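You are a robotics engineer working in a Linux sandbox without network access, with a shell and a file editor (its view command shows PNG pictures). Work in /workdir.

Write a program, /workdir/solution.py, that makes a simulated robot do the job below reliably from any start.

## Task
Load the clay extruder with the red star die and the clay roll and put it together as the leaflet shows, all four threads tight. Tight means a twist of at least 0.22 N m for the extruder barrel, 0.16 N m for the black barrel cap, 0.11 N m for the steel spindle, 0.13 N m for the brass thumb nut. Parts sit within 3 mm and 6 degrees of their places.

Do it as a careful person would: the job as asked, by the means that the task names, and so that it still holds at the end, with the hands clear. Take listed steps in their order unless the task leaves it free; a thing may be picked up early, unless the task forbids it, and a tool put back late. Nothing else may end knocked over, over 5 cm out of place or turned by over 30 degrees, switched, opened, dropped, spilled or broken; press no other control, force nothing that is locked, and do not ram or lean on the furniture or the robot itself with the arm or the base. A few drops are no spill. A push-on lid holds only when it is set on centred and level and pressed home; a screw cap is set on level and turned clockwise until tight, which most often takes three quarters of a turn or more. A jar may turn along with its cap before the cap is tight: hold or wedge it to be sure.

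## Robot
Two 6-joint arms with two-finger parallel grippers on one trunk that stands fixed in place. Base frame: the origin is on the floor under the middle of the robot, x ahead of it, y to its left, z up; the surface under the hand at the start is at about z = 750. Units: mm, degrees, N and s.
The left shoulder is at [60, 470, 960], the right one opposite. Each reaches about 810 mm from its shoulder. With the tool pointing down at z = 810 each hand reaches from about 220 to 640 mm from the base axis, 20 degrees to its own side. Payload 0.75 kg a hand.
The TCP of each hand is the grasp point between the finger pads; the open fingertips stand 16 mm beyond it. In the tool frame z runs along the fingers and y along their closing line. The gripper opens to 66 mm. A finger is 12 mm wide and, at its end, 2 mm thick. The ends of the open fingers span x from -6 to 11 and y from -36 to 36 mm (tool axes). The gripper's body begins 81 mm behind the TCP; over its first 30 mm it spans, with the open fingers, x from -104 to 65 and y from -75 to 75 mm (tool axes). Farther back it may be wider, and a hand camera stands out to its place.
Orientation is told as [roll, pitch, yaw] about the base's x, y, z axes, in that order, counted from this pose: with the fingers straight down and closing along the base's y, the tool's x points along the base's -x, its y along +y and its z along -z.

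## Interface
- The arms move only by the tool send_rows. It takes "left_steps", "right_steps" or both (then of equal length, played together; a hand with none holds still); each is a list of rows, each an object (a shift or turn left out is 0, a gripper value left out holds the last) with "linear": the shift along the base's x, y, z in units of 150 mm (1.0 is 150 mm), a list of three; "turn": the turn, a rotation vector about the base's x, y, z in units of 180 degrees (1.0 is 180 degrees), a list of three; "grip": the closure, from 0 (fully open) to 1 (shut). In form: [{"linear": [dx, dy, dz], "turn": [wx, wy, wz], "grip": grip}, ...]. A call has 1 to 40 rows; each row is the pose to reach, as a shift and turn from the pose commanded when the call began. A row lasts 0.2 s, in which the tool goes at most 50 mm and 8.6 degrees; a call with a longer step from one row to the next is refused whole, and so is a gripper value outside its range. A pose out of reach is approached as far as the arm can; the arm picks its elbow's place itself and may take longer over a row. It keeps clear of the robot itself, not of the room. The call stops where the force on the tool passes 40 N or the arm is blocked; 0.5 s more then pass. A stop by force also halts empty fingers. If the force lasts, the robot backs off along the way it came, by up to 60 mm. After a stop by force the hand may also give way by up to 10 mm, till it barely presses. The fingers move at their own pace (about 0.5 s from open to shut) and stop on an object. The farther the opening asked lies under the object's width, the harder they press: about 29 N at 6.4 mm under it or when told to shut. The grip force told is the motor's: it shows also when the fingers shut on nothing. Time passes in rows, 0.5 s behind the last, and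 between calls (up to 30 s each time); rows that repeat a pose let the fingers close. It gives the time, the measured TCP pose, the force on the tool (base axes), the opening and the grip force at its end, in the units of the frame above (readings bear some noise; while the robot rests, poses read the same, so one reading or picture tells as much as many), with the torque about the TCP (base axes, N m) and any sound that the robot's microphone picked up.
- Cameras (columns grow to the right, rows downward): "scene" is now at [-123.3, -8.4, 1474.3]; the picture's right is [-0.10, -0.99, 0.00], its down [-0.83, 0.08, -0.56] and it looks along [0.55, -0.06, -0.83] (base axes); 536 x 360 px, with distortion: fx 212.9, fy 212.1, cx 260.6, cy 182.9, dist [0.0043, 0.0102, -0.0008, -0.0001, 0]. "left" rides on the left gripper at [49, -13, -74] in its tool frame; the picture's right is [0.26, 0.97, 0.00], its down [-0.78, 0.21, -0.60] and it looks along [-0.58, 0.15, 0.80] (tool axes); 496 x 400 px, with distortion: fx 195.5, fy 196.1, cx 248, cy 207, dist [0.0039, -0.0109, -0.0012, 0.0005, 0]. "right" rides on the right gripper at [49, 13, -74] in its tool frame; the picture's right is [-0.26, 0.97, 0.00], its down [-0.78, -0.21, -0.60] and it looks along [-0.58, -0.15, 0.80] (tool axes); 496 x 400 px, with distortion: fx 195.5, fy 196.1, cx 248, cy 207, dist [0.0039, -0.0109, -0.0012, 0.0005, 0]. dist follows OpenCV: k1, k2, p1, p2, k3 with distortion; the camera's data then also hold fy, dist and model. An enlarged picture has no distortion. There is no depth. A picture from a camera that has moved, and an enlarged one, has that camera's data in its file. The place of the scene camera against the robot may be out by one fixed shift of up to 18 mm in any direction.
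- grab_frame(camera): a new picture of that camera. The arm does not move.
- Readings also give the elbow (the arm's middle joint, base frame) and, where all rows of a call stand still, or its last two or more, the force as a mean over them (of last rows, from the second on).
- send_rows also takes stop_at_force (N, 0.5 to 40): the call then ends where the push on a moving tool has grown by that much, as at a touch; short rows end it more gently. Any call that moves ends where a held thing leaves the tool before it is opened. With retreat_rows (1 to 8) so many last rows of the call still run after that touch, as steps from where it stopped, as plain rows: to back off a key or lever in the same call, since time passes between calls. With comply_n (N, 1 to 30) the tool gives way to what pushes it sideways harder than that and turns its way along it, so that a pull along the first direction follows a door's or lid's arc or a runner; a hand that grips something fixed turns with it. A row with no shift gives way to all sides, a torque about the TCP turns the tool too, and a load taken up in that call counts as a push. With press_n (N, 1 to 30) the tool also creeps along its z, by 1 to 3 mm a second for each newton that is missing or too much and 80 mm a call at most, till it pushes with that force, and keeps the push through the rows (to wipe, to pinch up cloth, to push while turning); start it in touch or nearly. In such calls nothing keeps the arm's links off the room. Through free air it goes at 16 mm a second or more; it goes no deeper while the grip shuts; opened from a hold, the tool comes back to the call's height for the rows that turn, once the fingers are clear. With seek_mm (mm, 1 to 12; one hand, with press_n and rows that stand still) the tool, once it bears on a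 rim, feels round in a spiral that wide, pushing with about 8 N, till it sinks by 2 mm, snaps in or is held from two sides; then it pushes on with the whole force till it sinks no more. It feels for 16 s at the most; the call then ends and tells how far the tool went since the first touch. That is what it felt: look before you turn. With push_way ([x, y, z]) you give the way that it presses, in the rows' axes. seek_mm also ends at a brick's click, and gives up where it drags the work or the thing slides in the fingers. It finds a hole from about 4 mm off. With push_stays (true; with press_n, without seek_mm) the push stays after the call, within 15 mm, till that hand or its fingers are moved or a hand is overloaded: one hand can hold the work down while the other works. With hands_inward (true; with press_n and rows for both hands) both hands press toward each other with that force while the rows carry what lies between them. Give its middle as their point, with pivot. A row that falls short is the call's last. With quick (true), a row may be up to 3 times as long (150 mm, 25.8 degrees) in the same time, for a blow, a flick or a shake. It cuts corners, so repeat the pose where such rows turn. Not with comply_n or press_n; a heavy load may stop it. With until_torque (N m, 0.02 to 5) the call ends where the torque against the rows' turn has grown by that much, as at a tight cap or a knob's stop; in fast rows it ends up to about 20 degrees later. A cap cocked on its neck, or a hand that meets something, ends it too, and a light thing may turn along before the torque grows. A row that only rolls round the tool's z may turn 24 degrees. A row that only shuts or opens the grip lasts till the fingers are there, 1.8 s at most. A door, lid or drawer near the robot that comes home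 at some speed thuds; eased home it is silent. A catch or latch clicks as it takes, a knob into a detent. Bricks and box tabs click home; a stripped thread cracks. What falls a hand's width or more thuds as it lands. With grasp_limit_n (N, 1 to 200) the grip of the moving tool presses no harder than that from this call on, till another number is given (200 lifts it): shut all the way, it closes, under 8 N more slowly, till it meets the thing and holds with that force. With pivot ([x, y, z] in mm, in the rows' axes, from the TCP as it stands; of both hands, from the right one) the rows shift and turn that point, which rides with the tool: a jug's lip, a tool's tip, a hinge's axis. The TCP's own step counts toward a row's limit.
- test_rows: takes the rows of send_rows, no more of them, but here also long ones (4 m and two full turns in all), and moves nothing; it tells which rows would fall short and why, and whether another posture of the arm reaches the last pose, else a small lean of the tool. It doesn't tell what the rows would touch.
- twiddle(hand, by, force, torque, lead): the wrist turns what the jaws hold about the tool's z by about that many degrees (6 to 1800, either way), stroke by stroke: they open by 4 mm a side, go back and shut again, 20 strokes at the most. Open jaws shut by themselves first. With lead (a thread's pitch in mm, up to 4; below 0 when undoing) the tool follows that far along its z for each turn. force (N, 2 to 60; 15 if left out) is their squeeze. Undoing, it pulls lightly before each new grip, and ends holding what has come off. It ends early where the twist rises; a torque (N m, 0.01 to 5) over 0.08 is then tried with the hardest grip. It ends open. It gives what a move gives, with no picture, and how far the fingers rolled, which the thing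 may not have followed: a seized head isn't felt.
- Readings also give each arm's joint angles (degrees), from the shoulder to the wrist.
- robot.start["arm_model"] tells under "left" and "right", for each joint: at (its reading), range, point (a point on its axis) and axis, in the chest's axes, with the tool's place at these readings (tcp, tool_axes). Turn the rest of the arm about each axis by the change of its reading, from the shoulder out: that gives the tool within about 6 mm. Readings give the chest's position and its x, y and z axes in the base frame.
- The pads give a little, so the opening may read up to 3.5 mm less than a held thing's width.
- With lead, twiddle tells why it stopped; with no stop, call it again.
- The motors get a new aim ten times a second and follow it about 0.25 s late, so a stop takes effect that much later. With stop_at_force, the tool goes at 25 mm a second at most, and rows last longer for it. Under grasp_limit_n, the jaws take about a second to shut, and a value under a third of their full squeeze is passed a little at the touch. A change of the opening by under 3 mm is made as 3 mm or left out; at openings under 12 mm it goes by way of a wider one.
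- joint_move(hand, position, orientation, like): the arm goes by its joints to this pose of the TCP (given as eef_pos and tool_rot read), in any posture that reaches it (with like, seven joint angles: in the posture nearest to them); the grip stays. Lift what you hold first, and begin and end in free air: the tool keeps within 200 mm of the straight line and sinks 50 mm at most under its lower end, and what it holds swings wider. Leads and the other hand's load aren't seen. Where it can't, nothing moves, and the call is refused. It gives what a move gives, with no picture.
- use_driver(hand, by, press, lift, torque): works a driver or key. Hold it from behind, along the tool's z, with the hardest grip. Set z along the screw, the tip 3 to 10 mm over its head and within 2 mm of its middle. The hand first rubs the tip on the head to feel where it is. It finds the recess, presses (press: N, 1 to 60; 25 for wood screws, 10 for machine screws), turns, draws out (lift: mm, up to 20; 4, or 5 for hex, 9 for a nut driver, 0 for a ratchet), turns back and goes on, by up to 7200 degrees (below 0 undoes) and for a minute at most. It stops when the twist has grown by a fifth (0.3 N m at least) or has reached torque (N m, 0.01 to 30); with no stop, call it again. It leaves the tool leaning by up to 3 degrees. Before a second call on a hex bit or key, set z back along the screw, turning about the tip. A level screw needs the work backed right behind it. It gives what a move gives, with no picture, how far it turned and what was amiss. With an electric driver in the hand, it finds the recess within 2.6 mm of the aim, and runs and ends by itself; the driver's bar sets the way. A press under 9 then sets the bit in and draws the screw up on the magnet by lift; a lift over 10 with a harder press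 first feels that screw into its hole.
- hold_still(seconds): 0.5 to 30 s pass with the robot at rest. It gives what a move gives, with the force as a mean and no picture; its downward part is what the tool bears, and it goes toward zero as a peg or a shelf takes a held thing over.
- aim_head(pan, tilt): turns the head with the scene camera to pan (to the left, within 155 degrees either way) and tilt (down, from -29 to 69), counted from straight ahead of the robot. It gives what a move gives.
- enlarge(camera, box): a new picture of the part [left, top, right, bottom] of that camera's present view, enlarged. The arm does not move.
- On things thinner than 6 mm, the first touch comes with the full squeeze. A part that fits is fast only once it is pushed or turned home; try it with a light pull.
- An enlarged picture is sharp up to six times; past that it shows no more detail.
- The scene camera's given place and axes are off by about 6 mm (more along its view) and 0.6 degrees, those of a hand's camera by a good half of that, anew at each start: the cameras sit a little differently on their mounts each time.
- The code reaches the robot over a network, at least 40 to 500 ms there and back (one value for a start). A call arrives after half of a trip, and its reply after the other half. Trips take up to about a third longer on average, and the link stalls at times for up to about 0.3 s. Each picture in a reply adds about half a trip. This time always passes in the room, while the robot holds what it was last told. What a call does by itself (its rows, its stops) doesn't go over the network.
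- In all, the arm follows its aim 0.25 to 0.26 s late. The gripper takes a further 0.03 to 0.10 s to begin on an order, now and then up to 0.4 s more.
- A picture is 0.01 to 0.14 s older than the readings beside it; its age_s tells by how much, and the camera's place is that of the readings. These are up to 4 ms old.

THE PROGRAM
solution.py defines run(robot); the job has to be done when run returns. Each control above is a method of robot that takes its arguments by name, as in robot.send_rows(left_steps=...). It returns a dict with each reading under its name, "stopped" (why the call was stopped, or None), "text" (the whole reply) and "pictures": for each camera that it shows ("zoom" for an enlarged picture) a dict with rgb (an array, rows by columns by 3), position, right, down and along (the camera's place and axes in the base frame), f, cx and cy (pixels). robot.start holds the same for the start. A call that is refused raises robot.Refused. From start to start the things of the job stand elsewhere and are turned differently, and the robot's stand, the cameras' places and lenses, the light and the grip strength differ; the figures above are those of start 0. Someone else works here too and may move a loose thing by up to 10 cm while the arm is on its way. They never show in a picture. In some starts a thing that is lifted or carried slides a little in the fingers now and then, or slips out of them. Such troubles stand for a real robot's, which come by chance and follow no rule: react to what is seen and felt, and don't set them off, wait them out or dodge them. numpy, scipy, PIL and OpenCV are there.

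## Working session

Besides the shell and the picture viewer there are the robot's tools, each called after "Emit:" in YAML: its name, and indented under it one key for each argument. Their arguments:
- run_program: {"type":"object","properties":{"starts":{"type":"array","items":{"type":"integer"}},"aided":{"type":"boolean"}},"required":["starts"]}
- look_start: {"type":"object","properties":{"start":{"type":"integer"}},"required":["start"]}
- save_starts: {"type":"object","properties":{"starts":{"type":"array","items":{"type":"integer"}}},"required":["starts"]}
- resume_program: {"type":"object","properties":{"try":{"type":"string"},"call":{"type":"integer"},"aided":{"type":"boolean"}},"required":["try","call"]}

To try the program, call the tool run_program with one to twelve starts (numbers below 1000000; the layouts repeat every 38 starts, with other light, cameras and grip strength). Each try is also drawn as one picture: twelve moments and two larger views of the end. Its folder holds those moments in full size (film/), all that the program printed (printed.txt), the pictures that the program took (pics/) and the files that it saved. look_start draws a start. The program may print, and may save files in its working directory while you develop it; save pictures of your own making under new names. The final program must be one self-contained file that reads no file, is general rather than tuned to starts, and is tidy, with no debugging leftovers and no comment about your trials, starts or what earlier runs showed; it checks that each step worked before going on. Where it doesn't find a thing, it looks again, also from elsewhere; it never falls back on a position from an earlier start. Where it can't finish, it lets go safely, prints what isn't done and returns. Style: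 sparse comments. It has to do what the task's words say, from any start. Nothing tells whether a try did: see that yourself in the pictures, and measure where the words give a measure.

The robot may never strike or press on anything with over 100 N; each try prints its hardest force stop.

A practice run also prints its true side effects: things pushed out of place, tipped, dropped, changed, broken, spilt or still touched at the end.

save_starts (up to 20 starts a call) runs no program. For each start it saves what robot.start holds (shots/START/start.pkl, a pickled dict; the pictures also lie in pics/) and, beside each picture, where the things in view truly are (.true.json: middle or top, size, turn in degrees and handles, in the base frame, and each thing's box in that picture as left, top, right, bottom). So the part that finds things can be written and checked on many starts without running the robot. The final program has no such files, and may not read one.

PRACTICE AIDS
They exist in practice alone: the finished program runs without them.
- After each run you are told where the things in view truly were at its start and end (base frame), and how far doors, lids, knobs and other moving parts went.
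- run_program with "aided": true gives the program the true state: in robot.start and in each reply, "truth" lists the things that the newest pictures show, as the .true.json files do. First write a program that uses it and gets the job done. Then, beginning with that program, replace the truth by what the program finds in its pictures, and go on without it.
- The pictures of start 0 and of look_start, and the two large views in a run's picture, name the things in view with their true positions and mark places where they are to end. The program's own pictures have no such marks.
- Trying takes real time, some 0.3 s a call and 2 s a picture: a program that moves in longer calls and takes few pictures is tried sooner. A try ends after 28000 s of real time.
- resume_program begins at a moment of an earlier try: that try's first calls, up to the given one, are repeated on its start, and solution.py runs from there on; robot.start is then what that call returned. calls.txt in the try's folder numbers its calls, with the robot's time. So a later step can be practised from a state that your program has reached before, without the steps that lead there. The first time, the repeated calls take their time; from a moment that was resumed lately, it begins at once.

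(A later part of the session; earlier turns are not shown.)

View /workdir/runs/075_start392/film.png

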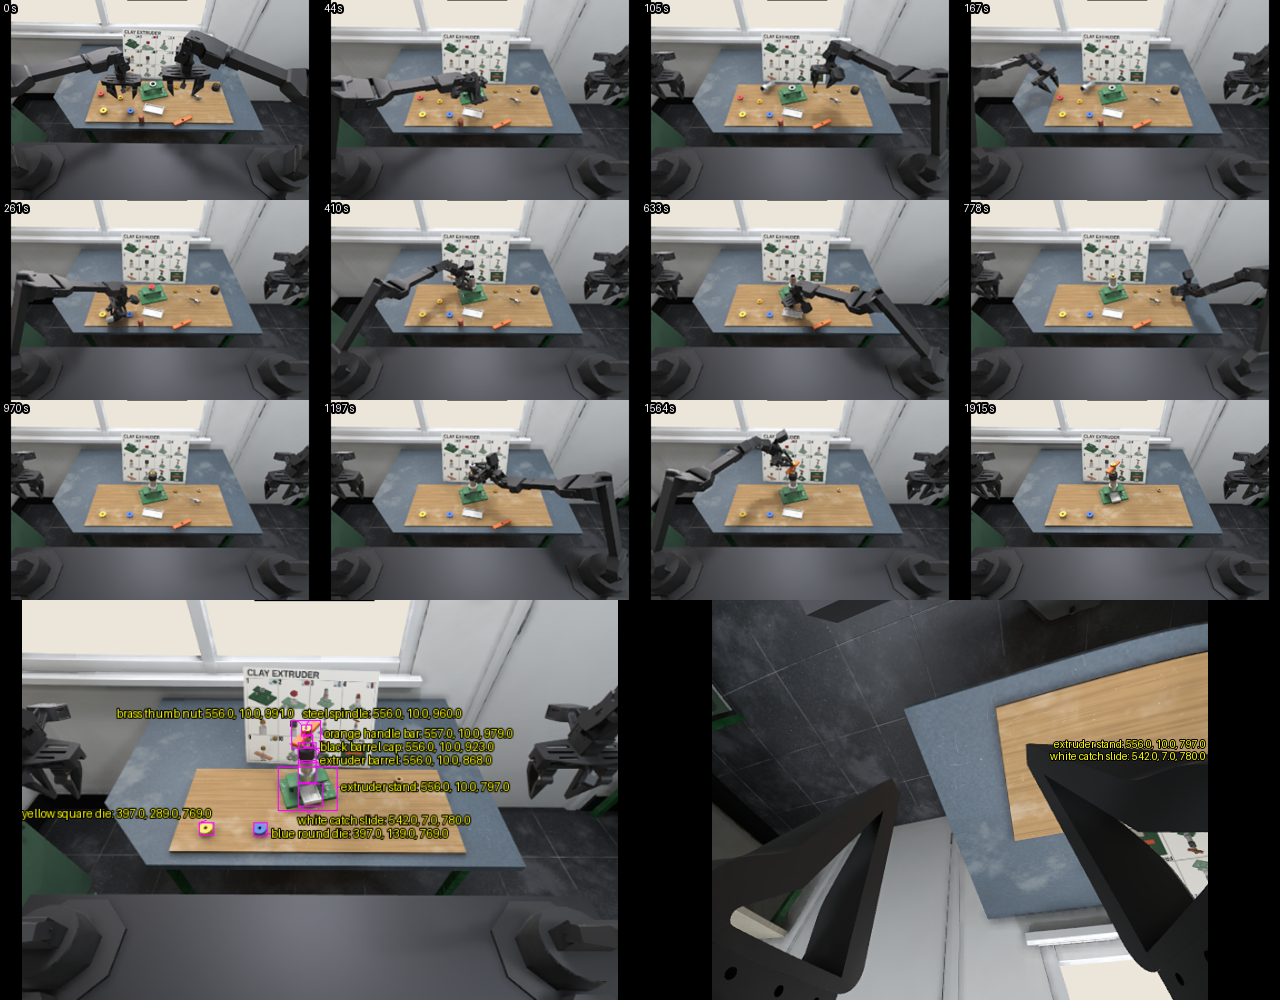

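```bash
cd /workdir; md5sum solution.py dev/final_v17.py; wc -l solution.py
```

```text
420bcd11f5763b7d2c3f386ea2022197  solution.py
420bcd11f5763b7d2c3f386ea2022197  dev/final_v17.py
2474 solution.py
```

```bash
cd /workdir/dev; cat src/70_hands.py
```

```text
# ---------------------------------------------------------------- looking, reaching and gripping

RETREATS = ((20, 45, 0), (35, 30, 0), (45, 0, 0), (5, 50, 0), (25, 15, 0), (10, 20, 50), (5, 0, 70), (0, 30, 0),
            (15, 0, 0))
DIAL = spin(2, np.arange(0, 360, 30))
SCRAPE = (0, 0), (0, -3), (0, -6), *((x, -6) for x in range(0, 25, 2)), (24, -6), (19, 5), (14, 20), (14, 35)
LIFTS = ((50, 0, 0), (45, 20, 0), (30, 0, 0), (25, 35, 0), (12, 0, 100))


def awkwardness(q):
    """What a posture costs; infinite where the arm cannot hold it."""
    with np.errstate(invalid="ignore", divide="ignore"):
        cost = (np.abs(q[..., 3]) / 120 + np.abs(q[..., 5]) / 240 + 25 / np.abs(q[..., 4]) + 20 / (q[..., 2] - 12)
                + 0.22 * np.maximum(39 - q[..., 2], 0) + 2 * ~within_limits(q, 9))
        return np.where(within_limits(q) & (np.abs(q[..., 4]) > 7) & (q[..., 2] > 23), cost, np.inf)


def nearest_turn(tools, T):
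    return tools[np.einsum("nij,ij->n", tools[:, :3, :3], T[:3, :3]).argmax()]


def raised_by(tools, height, back=0.0):
    """Tool poses drawn back along the fingers and lifted within the plane between them."""
    closing = tools[..., :3, 1]
    moved = tools.copy()
    moved[..., :3, 3] += height * unit(UP - closing * closing[..., 2:]) - back * tools[..., :3, 2]
    return moved


def sided_nut(view, place):
    """The nut's pose, or that turned over: its hole is chamfered at the foot, and its thread takes from there only."""
    eye = carry(inv(place), view.eye) - NUT.shape.middle
    facing, away = [place, place @ pose((0, 0, 13), (0, 180, 0))][::1 if eye[2] > 0 else -1]
    rim, face = (tones(view.sample(view.project(carry(facing, circle(r, 13, 48)[None, :, :3]))))[0] for r in (4.3, 5.9))
    note("chamfer", np.abs(rim - face).mean(), eye)
    return place if abs(eye[2]) < 0.25 * norm(eye) else away if np.abs(rim - face).mean() > 0.125 else facing


class Stance:
    """Tool poses that an arm can take one after the other, with the postures for them."""

    def __init__(self, arm, grip, cost, tools, joints):
        self.arm, self.grip, self.cost, self.tools, self.joints = arm, grip, cost, tools, joints


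class Hands:
    """What both arms do with the things in the room."""

    def __init__(self, robot):
        self.link = Link(robot)
        self.head = Head(self.link)
        self.arms = Arm(self.link, "left"), Arm(self.link, "right")
        self.board = self.room = self.taken = self.perched = None
        self.built, self.sighted, self.blanks = [], {}, []

    # ------------------------------------------------------------ getting ready

    def get_ready(self):
        retrying(self.start, (50, 56, 44, 50))

    def start(self, tilt):
        for arm in self.arms:
            if self.room is None:
                arm.swing(arm.home)
            else:
                self.park(arm)
        self.link.call("aim_head", pan=0, tilt=tilt)
        self.head.correction = np.eye(4)
        self.board = Board(self.head)
        self.room, self.built = Room(self.board.frame, self.arms), []
        self.survey(self.board.tiles)
        for arm in self.arms:
            self.calibrate(arm)
            self.park(arm)

    def over_board(self, arm, reach, swing, z, tilt=0, lean=0, roll=0):
        """Takes the hand over the board if it can get there."""
        swing += (arm.side * -self.board.frame[1, 3]) / 12
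        out = pose(shoulder(arm.side) * [1, 1, 0], (0, 0, -arm.side * swing))
        turn = spin(1, tilt) @ spin(0, arm.side * lean) @ TOOL_DOWN @ spin(2, arm.side * roll)
        q = np.clip(arm.postures(out @ shift(reach, 0, z) @ turn)[0], JOINT_LOW + 8, JOINT_HIGH - 8)
        free = np.isfinite(q).all() and self.room.arm_gaps(arm, q, arm.width, self.room.obstacles(arm))[0] > 14
        if free:
            self.go(arm, q)
            arm.rest()
        return free

    def calibrate(self, arm):
        """The hand's camera finds itself over the board from many postures."""
        arm.sightings = []
        for lookout in ((400, 35, 950, 0, 0, 0), (480, 50, 940, -25, 0, 70), (430, 25, 930, 10, 15, -80),
                        (500, 45, 960, 0, -15, 150), (620, 55, 940, -40, 0, -150), (520, 30, 920, -15, 25, 30),
                        (450, 55, 930, -10, -25, -40), (500, 45, 915, 0, 0, -130), (600, 50, 930, -40, -10, 110),
                        (560, 45, 950, -55, 0, 175), (540, 35, 940, -35, 0, 0), (470, 45, 950, -20, 10, -10)):
            if self.over_board(arm, *lookout):
                found = self.board.locate(arm.wide(), len(arm.sightings) < 3)
                note("cal", arm.name, None if found is None else np.r_[turn_between(arm.camera_now(), found[0]), found[0][:3, 3] - arm.camera_now()[:3, 3]])
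                if found is not None:
                    arm.learn(*found)
        if len(arm.sightings) < 5:
            raise Trouble(f"the {arm.name} camera cannot find itself over the board")

    # ------------------------------------------------------------ finding things

    def surveyor(self, tiles):
        view = top_view(tiles, self.board.frame)
        return Survey(self.room, view, self.board.colour(view))

    def move_assembly(self, change):
        for kind in self.built:
            self.room.places[kind] = change @ self.room.places[kind]

    def survey(self, tiles=None):
        """Finds the stand and the loose things with the scene camera."""
        if tiles is None:
            self.make_way(self.head)
            tiles = self.board.tiles_of(self.head)
        survey, places = self.surveyor(tiles), self.room.places
        if not self.built:
            survey.find_leaflet()
            score, stand = survey.find(STAND)
            note("survey", STAND, score, stand)
            if score < 0.4:
                raise Trouble("the stand is not to be seen")
            places[STAND], self.built = stand @ spin(2, 180 * faces_back(survey.view, [], stand)), [STAND]
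        else:
            survey.screens += [(kind.shape, places[kind]) for kind in self.built[1:]]
            score, stand = survey.judge(STAND, places[STAND])
            del survey.screens[len(self.room.fixed):]
            if score < 0.45:
                score, stand = survey.find(STAND)
            note("survey", STAND, score, stand)
            if score > 0.4:
                moved = inv(places[STAND]) @ stand
                moved = shift(*moved[:2, 3]) @ spin(2, wrap(heading(moved[:, 0]), 180))
                self.move_assembly(places[STAND] @ moved @ inv(places[STAND]))
        kept = {kind: T for kind, T in places.items() if kind in self.built or kind is self.perched}
        for kind, T in kept.items():
            survey.explain(kind.shape, T)
        found = survey.find_all([kind for kind in LOOSE if kind not in kept], 0.3)
        for kind, T in self.sighted.items():
            if kind in found and kind.distance(T, found[kind]) < 20:
                found[kind] = T
        self.room.places = {**kept, **found}
        return survey

    def seek(self, kind):
        """(score, pose) of a thing sought all over the table and on the stand, at last through the hands' cameras."""
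        best = (0.0, None)
        for camera, swing in [(self.head, None)] + list(itertools.product(self.arms, (55, 25))):
            if best[0] > 0.6:
                break
            known = self.room.things([kind, STAND]) + self.blanks
            if swing is not None:
                self.make_way(camera)
                if not self.over_board(camera, 390, swing, 1040, -12):
                    continue
                known += finger_screens(camera.tool, camera.width)
            survey = self.surveyor(self.board.tiles_of(camera, wide=True))
            survey.screens.append((STAND.shape, self.room.places[STAND]))
            for shape, T in known:
                survey.explain(shape, T)
            best = max(best, survey.find(kind), key=first)
            note("seek", kind, best[0])
        return best

    def screens(self, arm, but=(), tool=None):
        tool = arm.tool if tool is None else tool
        solids = finger_screens(tool, arm.width) + self.room.things(but)
        if arm.held is not None and arm.held.kind not in but:
            solids.append((arm.held.kind.shape, tool @ inv(arm.held.tool)))
        return solids

    def look(self, camera, kind, places, span, focus=None):
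        """An enlarged picture that takes in a thing, or a part of it, within span of these places."""
        points = np.concatenate([carry(T, kind.shape.corners if focus is None else focus) for T in places])
        points = np.concatenate([points + span * way for way in np.r_[np.eye(3), -np.eye(3)[:2]]])
        if camera is self.head:
            return Look(camera.close_up(points) or camera.wide(), self.room.things([kind]))
        camera.rest()
        view, screens = camera.close_up(points) or camera.wide(), self.screens(camera, [kind])
        if camera.held is not None and camera.held.kind is kind:
            return Look(view, screens, view.pose[:3, 2], camera.tool[:3, :3])
        return Look(view, screens)

    def viewpoint(self, arm, kind, focus, near):
        """Goes to a posture close to the given one from which the hand's camera sees that part of the thing."""
        T = self.room.places[kind]
        middle = carry(T, focus.mean(0))
        edges = kind.shape.edges[:, :3]
        edges = carry(T, edges[((edges >= focus.min(0)) & (edges <= focus.max(0))).all(1)][::3])
        facing = heading(arm.tool_at(near)[:3, 2] + 0.1 * unit(middle - shoulder(arm.side)))
        tools = []
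        for turn, down, aside, low, distance in itertools.product(
                (0, -25, 25), (25, 40, 55), (0, -30, 30), (0, 15, 28), (105, 140, 190)):
            sight = spin(2, facing + turn)[:3, :3] @ spin(1, down)[:3, 0]
            level = spin(2, facing + turn + aside) @ spin(1, down - low - 53) @ TOOL_DOWN
            tools.append(pose(middle - sight * distance - level[:3, :3] @ arm.mount[:3, 3]) @ level)
        tools = np.array(tools)
        q = arm.postures(tools)
        cost = awkwardness(q) + np.nan_to_num(np.abs(q - near) @ [2, 2, 2, 1, 1, 1]) / 100
        cost += norm(tools[:, :3, 3] - middle)[:, None] / 60
        solids, lens, best = self.room.obstacles(arm), copy.copy(arm.lens), (np.inf, None)
        for index in zip(*np.unravel_index(np.argsort(cost, axis=None), cost.shape)):
            if cost[index] >= best[0]:
                break
            tool = tools[index[0]]
            lens.pose = tool @ arm.mount
            if lens.margin(lens.project(middle)) < 45:
                continue
            total = cost[index] + 8 * (1 - in_sight(lens, edges, self.screens(arm, [kind], tool)).mean())
            if total < best[0] and self.room.arm_gaps(arm, q[index], arm.width, solids, arm.load())[0] > 8:
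                total += 0 if self.room.passable(arm, near, q[index], [near, q[index]], 10) else 4
                best = min(best, (total, q[index]), key=first)
        if best[1] is None:
            raise Trouble(f"no place from which to look at the {kind.name}")
        arm.trail.append(near)
        self.go(arm, best[1])

    def refit(self, look, kind, place):
        """(support, pose) of a thing thought to lie there; where it fits badly, other ways of lying are tried."""
        shape, middle = kind.shape, carry(place, kind.shape.middle)
        flat = self.room.edge_near(middle, shape.radius + 5) is None and kind is not self.perched
        tilt = 0.3 if flat and abs(place[2, 2]) > 0.99 else 5
        yaws = (0,) if kind.upright(place) else (0, -3, 3, -6, 6, -10, 10)
        guesses = [nudged(place, turn=(0, 0, yaw), about=middle) for yaw in yaws]
        best = look.find(shape, guesses, 12, (tilt, tilt, 4, 5, 5, 0.8 if flat else 3))
        propped = [kind.resting(tilt) for tilt in range(12, 180, 13)]
        for rests, tips, enough, least in ((kind.rests, (-9, 8, 16, 25, 35, 46), 0.85, 0.6), (propped, (), 0.55, 0.7)):
            if best[0] < enough and kind is not self.perched:
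                guesses = kind.lyings(middle, rests)
                guesses += self.room.tipped(guesses, middle, shape.radius + 5, tips)
                guesses = [shift(z=-self.room.clearance(shape, T)[0]) @ T for T in guesses]
                other = look.find(shape, guesses, 15, (5, 5, 5, 5, 5, 1 if flat else 2))
                best = other if other[0] > max(best[0] + 0.1, least) else best
        return best

    def sight(self, arm, kind):
        """Finds a loose thing anew with the hand's camera; tells whether it is where it was thought to be."""
        place, rival = self.room.places.pop(kind), LOOKALIKES.get(kind)
        self.sighted.pop(kind, None)
        look = self.look(arm, kind, [place], 14)
        support, seen = self.refit(look, kind, place)
        if rival is not None and rival not in self.built:
            rival_support, rival_seen = self.refit(look, rival, place)
            if rival_support > max(support + 0.04, 0.6):
                if rival in self.room.places:
                    self.room.places[kind] = self.room.places[rival]
                self.room.places[rival] = self.sighted[rival] = rival_seen
                raise Trouble(f"that is the {rival.name}, not the {kind.name}")
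        if support < 0.5:
            self.perched = None
            self.blanks.append((kind.shape, place))
            raise Trouble(f"the {kind.name} is not where it was")
        self.room.places[kind] = self.sighted[kind] = seen = sided_nut(look.view, seen) if kind is NUT else seen
        return kind.distance(seen, place) < 8 and angle_between(seen[:3, 2], place[:3, 2]) < 5

    # ------------------------------------------------------------ moving

    def stance(self, arm, grip, paths, solids, extra=0.0):
        """The best of these paths of tool poses, or None."""
        q = np.moveaxis(arm.postures(paths), 2, 1)
        cost = awkwardness(q).max(-1) + np.reshape(extra, (-1, 1))
        with np.errstate(invalid="ignore"):
            cost += 1.2 * (np.abs(q[:, :, 0, 3] - arm.joints[3]) > 120)
            cost[~(np.abs(np.diff(q, axis=2)).max((2, 3)) < 55)] = np.inf
        best = None
        for index in zip(*np.unravel_index(np.argsort(cost, axis=None), cost.shape)):
            if cost[index] >= (np.inf if best is None else best.cost):
                break
            gap = self.room.arm_gaps(arm, q[index], grip.opening, solids).min()
            total = cost[index] + 0.5 * max(3 - gap, 0) + 3 * max(-gap, 0)
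            if gap > (-6 if grip is arm.held else -3) and (best is None or total < best.cost):
                best = Stance(arm, grip, total, paths[index[0]], q[index])
        return best

    def go(self, arm, q):
        for stop in self.room.route(arm, q):
            arm.trail.append(arm.joints)
            arm.swing(stop)

    def park(self, arm):
        if not arm.parked:
            self.go(arm, arm.home)

    def make_way(self, camera):
        for arm in self.arms:
            if arm is not camera:
                self.park(arm)

    def back_off(self, arm, moves):
        """Draws the hand away by the freest of the moves (up, back, level back); tells how far it fell short."""
        solids, tool, ways = self.room.obstacles(arm), arm.tool, []
        for rank, (height, back, level) in enumerate(moves):
            raised = raised_by(tool, height, back)
            try:
                path = arm.line_path(raised, arm.joints, 8)
                path += arm.line_path(nudged(raised, -level * unit(tool[:3, 2] * [1, 1, 0])), path[-1], 8)
            except Trouble:
                continue
            gaps = self.room.arm_gaps(arm, path, arm.width, solids, arm.load())
            crowding = -2 * min(gaps.min(), 0) - 0.8 * min(gaps[-1], 12)
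            ways.append((rank / 2 + crowding + min(awkwardness(np.array(path)).max(), 20) / 2, path))
        if not ways:
            return 0.0
        path = min(ways, key=first)[1]
        arm.follow(path)
        return norm((arm.tool_at(path[-1]) - arm.tool)[:3, 3])

    # ------------------------------------------------------------ taking and leaving

    def pickings(self, arm, grip, place):
        """How the arm can come to this grip on a thing at that place, or None."""
        kind = grip.kind
        tools = place @ kind.turns @ grip.tool
        paths = np.stack([raised_by(tools, 20, 40), raised_by(tools, 12), tools], 1)
        solids = self.room.obstacles(arm, [kind], parked=True) + [(kind.shape, place)]
        return self.stance(arm, grip, paths, solids, angle_between(tools[:, :3, 2], -UP) / 60)

    def pick(self, stance):
        arm, grip, kind = stance.arm, stance.grip, stance.grip.kind
        self.make_way(arm)
        arm.grip(grip.opening)
        self.go(arm, stance.joints[0])
        for _ in range(2):
            if self.sight(arm, kind):
                break
            stance = self.pickings(arm, grip, self.room.places[kind])
            if stance is None:
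                raise Trouble(f"the {kind.name} needs another grip")
            self.go(arm, stance.joints[0])
        turns = spin(2, np.arange(0, 360, kind.period or 1))
        tool = nearest_turn(self.sighted.pop(kind) @ turns @ grip.tool, stance.tools[-1])
        above = 6 if kind is SLIDE and kind is self.perched else 12
        arm.line(raised_by(tool, 1.5 * above))
        arm.settle(raised_by(tool, above), 1.5)
        arm.line(raised_by(tool, 2), 5)
        arm.settle(tool, 1.2, upright=0.6)
        self.perched = None
        arm.grip(0, grasp_limit_n=kind.squeeze)
        note("shut", arm.width, arm.reading("gripper_force"))
        if not -6 < arm.width - grip.width < 2.5:
            raise Trouble(f"the fingers missed the {kind.name}")
        arm.held, self.taken = grip.measured(arm.tool, tool @ inv(grip.tool)), stance
        del self.room.places[kind]
        self.lift(arm)
        self.check_hold(arm)

    def open_lanes(self, kind):
        """Free moves that bring a thing to where it can be taken, best first. One tipped on an edge can climb it."""
        place, things, lanes = self.room.places[kind], self.room.fixed + self.room.things([kind]), []
        climb = 14 if 0.9 < place[2, 2] < 0.997 else 5
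        for length, way in itertools.product((35, 60, 90, 130), DIAL[:, :3, 0]):
            moves = np.linspace(0, length, 10)[:, None] * way
            gaps = self.room.gaps(carry(place, kind.shape.skin) + moves[:, None], 0.0, things, 60.0)
            heights = self.room.clearance(kind.shape, place, moves)
            x, y, _ = carry(inv(self.board.frame), carry(place, kind.shape.middle) + moves[-1])
            inside = x > 30 - BOARD_HALF[0] and abs(y) < BOARD_HALF[1] - 30
            if inside and gaps.min() > min(gaps[0], 0) - 1 and heights.min() > heights[0] - climb:
                lanes.append((length / 2 - gaps[-1], moves[-1], pose(moves[-1] - heights[-1] * UP) @ place))
        for _, move, end in sorted(lanes, key=first):
            if any(self.pickings(arm, grip, end) for arm in self.arms for grip in kind.grips):
                yield move

    def rakings(self, kind, move):
        """(stance, stroke) for shut fingers that make this move from behind a thing, or from within the slide."""
        place, way, hand = self.room.places[kind], unit(move), hand_points(0)[0]
        middle, corners = carry(place, kind.shape.middle), carry(place, kind.shape.corners)
        extent, low = ((middle - corners) @ way).max(), (corners[:, 2].min() + 5 - middle[2]) * UP
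        end = move + (min(extent, 45) if kind is SLIDE else 18) * way
        stroke = [0 * UP, *np.linspace(-3 * UP, end - 3 * UP, int(norm(end) / 5)), end]
        stroke += [end - 8 * way + z * UP for z in (10, 35)]
        for arm, blade in itertools.product(self.arms, BLADES):
            tools = pose(middle) @ DIAL @ blade.tool
            if kind is not SLIDE:
                tools = np.concatenate([pose(low - (extent + gap) * way) @ tools for gap in (10, 17, 25)])
                tools = tools[[self.room.gaps(carry(T, hand), 4.0, [(kind.shape, place)]) > 0 for T in tools]]
            paths = np.stack([pose(by) @ tools for by in (30 * UP, 0 * UP, end / 3, end / 1.5, end, stroke[-1])], 1)
            yield self.stance(arm, blade, paths, self.room.obstacles(arm, [kind], True), blade.cost), stroke

    def scrapings(self, kind):
        """(stance, stroke) for shut fingers that slide off an edge behind a narrow thing lying close under it."""
        corners = carry(self.room.places[kind], kind.shape.corners)
        edge = self.room.edge_near(corners.mean(0), kind.shape.radius)
        beyond, _, height = (np.zeros((1, 3)) if edge is None else carry(inv(edge), corners)).T
        if beyond.min() < 11 and beyond.mean() > 0 and height.min() < -5 and np.ptp(kind.shape.corners[:, 1]) < 32:
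            stroke = [x * edge[:3, 0] + z * UP for x, z in SCRAPE]
            spots = np.array([edge @ shift(x, 0, z) for x, z in ((-14, 30), (-14, 2), (10, 2))])
            for arm, blade in itertools.product(self.arms, BLADES):
                paths = spots @ DIAL[:, None] @ blade.tool
                yield self.stance(arm, blade, paths, self.room.obstacles(arm, [kind], True), blade.cost), stroke

    def shove(self, kind):
        """Pushes a thing that no grip can take into the open."""
        rakings = (self.rakings(kind, move) for move in self.open_lanes(kind))
        for ways in itertools.chain(rakings, [self.scrapings(kind)]):
            ways = [(stance.cost, stance, stroke) for stance, stroke in ways if stance]
            if ways:
                break
        else:
            raise Trouble(f"neither hand can take the {kind.name}")
        _, stance, stroke = min(ways, key=first)
        note("shove", kind, stance.arm.name, stance.grip.pitch, stance.cost, stroke[-3], stance.tools[1][:3, 2], stance.tools[1][:3, 1])
        arm, tool = stance.arm, stance.tools[1]
        self.make_way(arm)
        arm.grip(0)
        self.go(arm, stance.joints[0])
        arm.settle(nudged(tool, 4 * UP), 1.5, upright=0.6)
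        arm.trace([nudged(tool, move) for move in stroke])
        self.sighted.pop(kind, None)
        self.park(arm)
        arm.grip(Arm.OPEN)

    def lift(self, arm):
        short = self.back_off(arm, LIFTS)
        note("lift", short)
        if short > 18:
            self.abandon(arm, "does not come free")

    def measure_hold(self, arm, doubt=0.1):
        """Sees how the thing sits in the fingers; tells whether it could. A large slip has to be seen more clearly."""
        kind, best = arm.held.kind, (0.0, None)
        slight = [(angle, 0) for angle in (0, -4, 4, -9, 9)]
        large = [*itertools.product((0, -4, 4), (0, -4, 4, -8, 8)), *itertools.product(range(-60, 61, 5), [0])]
        for slips, span, handicap in ((slight, 5, 0.0), (large, 14, doubt)):
            if best[0] < 0.8:
                along, closing, pads = arm.camera_now()[:3, 2], arm.tool[:3, 1], arm.tool[:3, 3]
                guesses = [nudged(arm.carried, depth * along, angle * closing, pads) for angle, depth in slips]
                look = self.look(arm, kind, guesses, span)
                support, place = look.find(kind.shape, guesses, span, (2.5, 5, 2.5, 2.5, 1.2, 2.5))
                best = max(best, (support - handicap, arm.held.measured(arm.tool, place)), key=first)
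        if best[0] > 0.52:
            arm.held = best[1]
        return best[0] > 0.52

    def check_hold(self, arm):
        """The slide is seen end on, where edges behind it can feign a slip: that has to show from two places."""
        arm.rest()
        before = arm.held
        if not (before.fits(arm.width) and self.measure_hold(arm)):
            raise Trouble(f"the {before.kind.name} is not in the fingers as it should be")
        if before.kind is SLIDE and before.slip(arm.held) > 6:
            slipped, arm.held = arm.held, before
            self.back_off(arm, LIFTS[2:4])
            arm.held = min(arm.held, slipped, key=before.slip) if self.measure_hold(arm) else slipped
            note("slip?", before.slip(slipped), before.slip(arm.held))

    def let_go(self, arm, width):
        arm.relax()
        if arm.held is not None:
            self.room.places[arm.held.kind] = arm.carried
        arm.grip(width, grasp_limit_n=200)
        arm.held = None
        self.back_off(arm, RETREATS)

    def abandon(self, arm, reason):
        """Leaves the held thing where it is, rather than drag on what it is caught in."""
        grip = arm.held
        self.let_go(arm, grip.opening)
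        raise Trouble(f"the {grip.kind.name} {reason}")

    def restings(self, kind):
        """(cost, pose) for the ways in which a thing can rest at free spots that are handy for both arms."""
        spots = carry(self.board.frame, plane_grid(BOARD_HALF - 35, 25.0, 12.0).reshape(-1, 3))
        room = self.room.gaps(spots[:, None], kind.shape.radius, self.room.fixed + self.room.things([kind]), 120.0)
        reach = np.maximum(*(norm((spots - shoulder(arm.side))[:, :2]) for arm in self.arms))
        cost = np.where(room > 5, reach - 3 * np.minimum(room, 45), np.inf)
        for _ in range(7):
            if np.isfinite(cost).any():
                spot = spots[cost.argmin()]
                cost[norm(spots - spot) < 60] = np.inf
                for rank, rest in enumerate(kind.firm_rests):
                    for yaw in [0] if kind.upright(rest) else range(0, kind.period or 360, 30):
                        yield 2.0 * rank, pose(spot - [0, 0, 12], (0, 0, yaw)) @ rest

    def put_down(self, stance):
        """Makes up for a slip in the fingers, unless that would take the hand into something."""
        arm, planned, kind = stance.arm, stance.tools[-1], stance.grip.kind
        self.go(arm, arm.posture_near(nudged(planned, (0, 0, 35)), stance.joints[-1]))
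        self.measure_hold(arm)
        turns = spin(2, np.arange(0, 360, kind.period or 1))
        tool = nearest_turn(planned @ inv(stance.grip.tool) @ turns @ arm.held.tool, planned)
        q = arm.posture_near(tool, stance.joints[-1])
        if np.isnan(q).any() or self.room.arm_gaps(arm, q, arm.width, self.room.obstacles(arm))[0] < -8:
            tool = nudged(planned, -min(self.room.clearance(kind.shape, planned @ inv(arm.held.tool))[0], 0) * UP)
            note("put down as planned", tool[2, 3] - planned[2, 3])
        arm.line(nudged(tool, (0, 0, 12)), 8)
        arm.settle(nudged(tool, (0, 0, 8)), 2.0)
        for depth in (1.5, 2.5, 4):
            arm.line(nudged(tool, (0, 0, -depth)), 3)
            if arm.tool[2, 3] < tool[2, 3] + 1:
                break
        self.let_go(arm, stance.grip.opening)

    def lay_aside(self, arm):
        self.lift(arm)
        ways = [(cost, self.pickings(arm, arm.held, place)) for cost, place in self.restings(arm.held.kind)]
        self.put_down(min([(cost + s.cost, s) for cost, s in ways if s], key=first, default=(0, self.taken))[1])

    def free_hand(self, arm, tries):
        """Puts down what is still held, unless it is stuck, and draws the hand back."""
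        for _ in range(2):
            if arm.held is not None:
                arm.rest()
                if arm.width < 4:
                    arm.held = None
                else:
                    with contextlib.suppress(Trouble):
                        self.lay_aside(arm)
        if arm.held is not None or (tries < 3 and not arm.parked):
            self.let_go(arm, min(arm.width + 16, Arm.OPEN))
        self.park(arm)

    def free_hands(self):
        for arm in self.arms:
            retrying(functools.partial(self.free_hand, arm), range(5))
```

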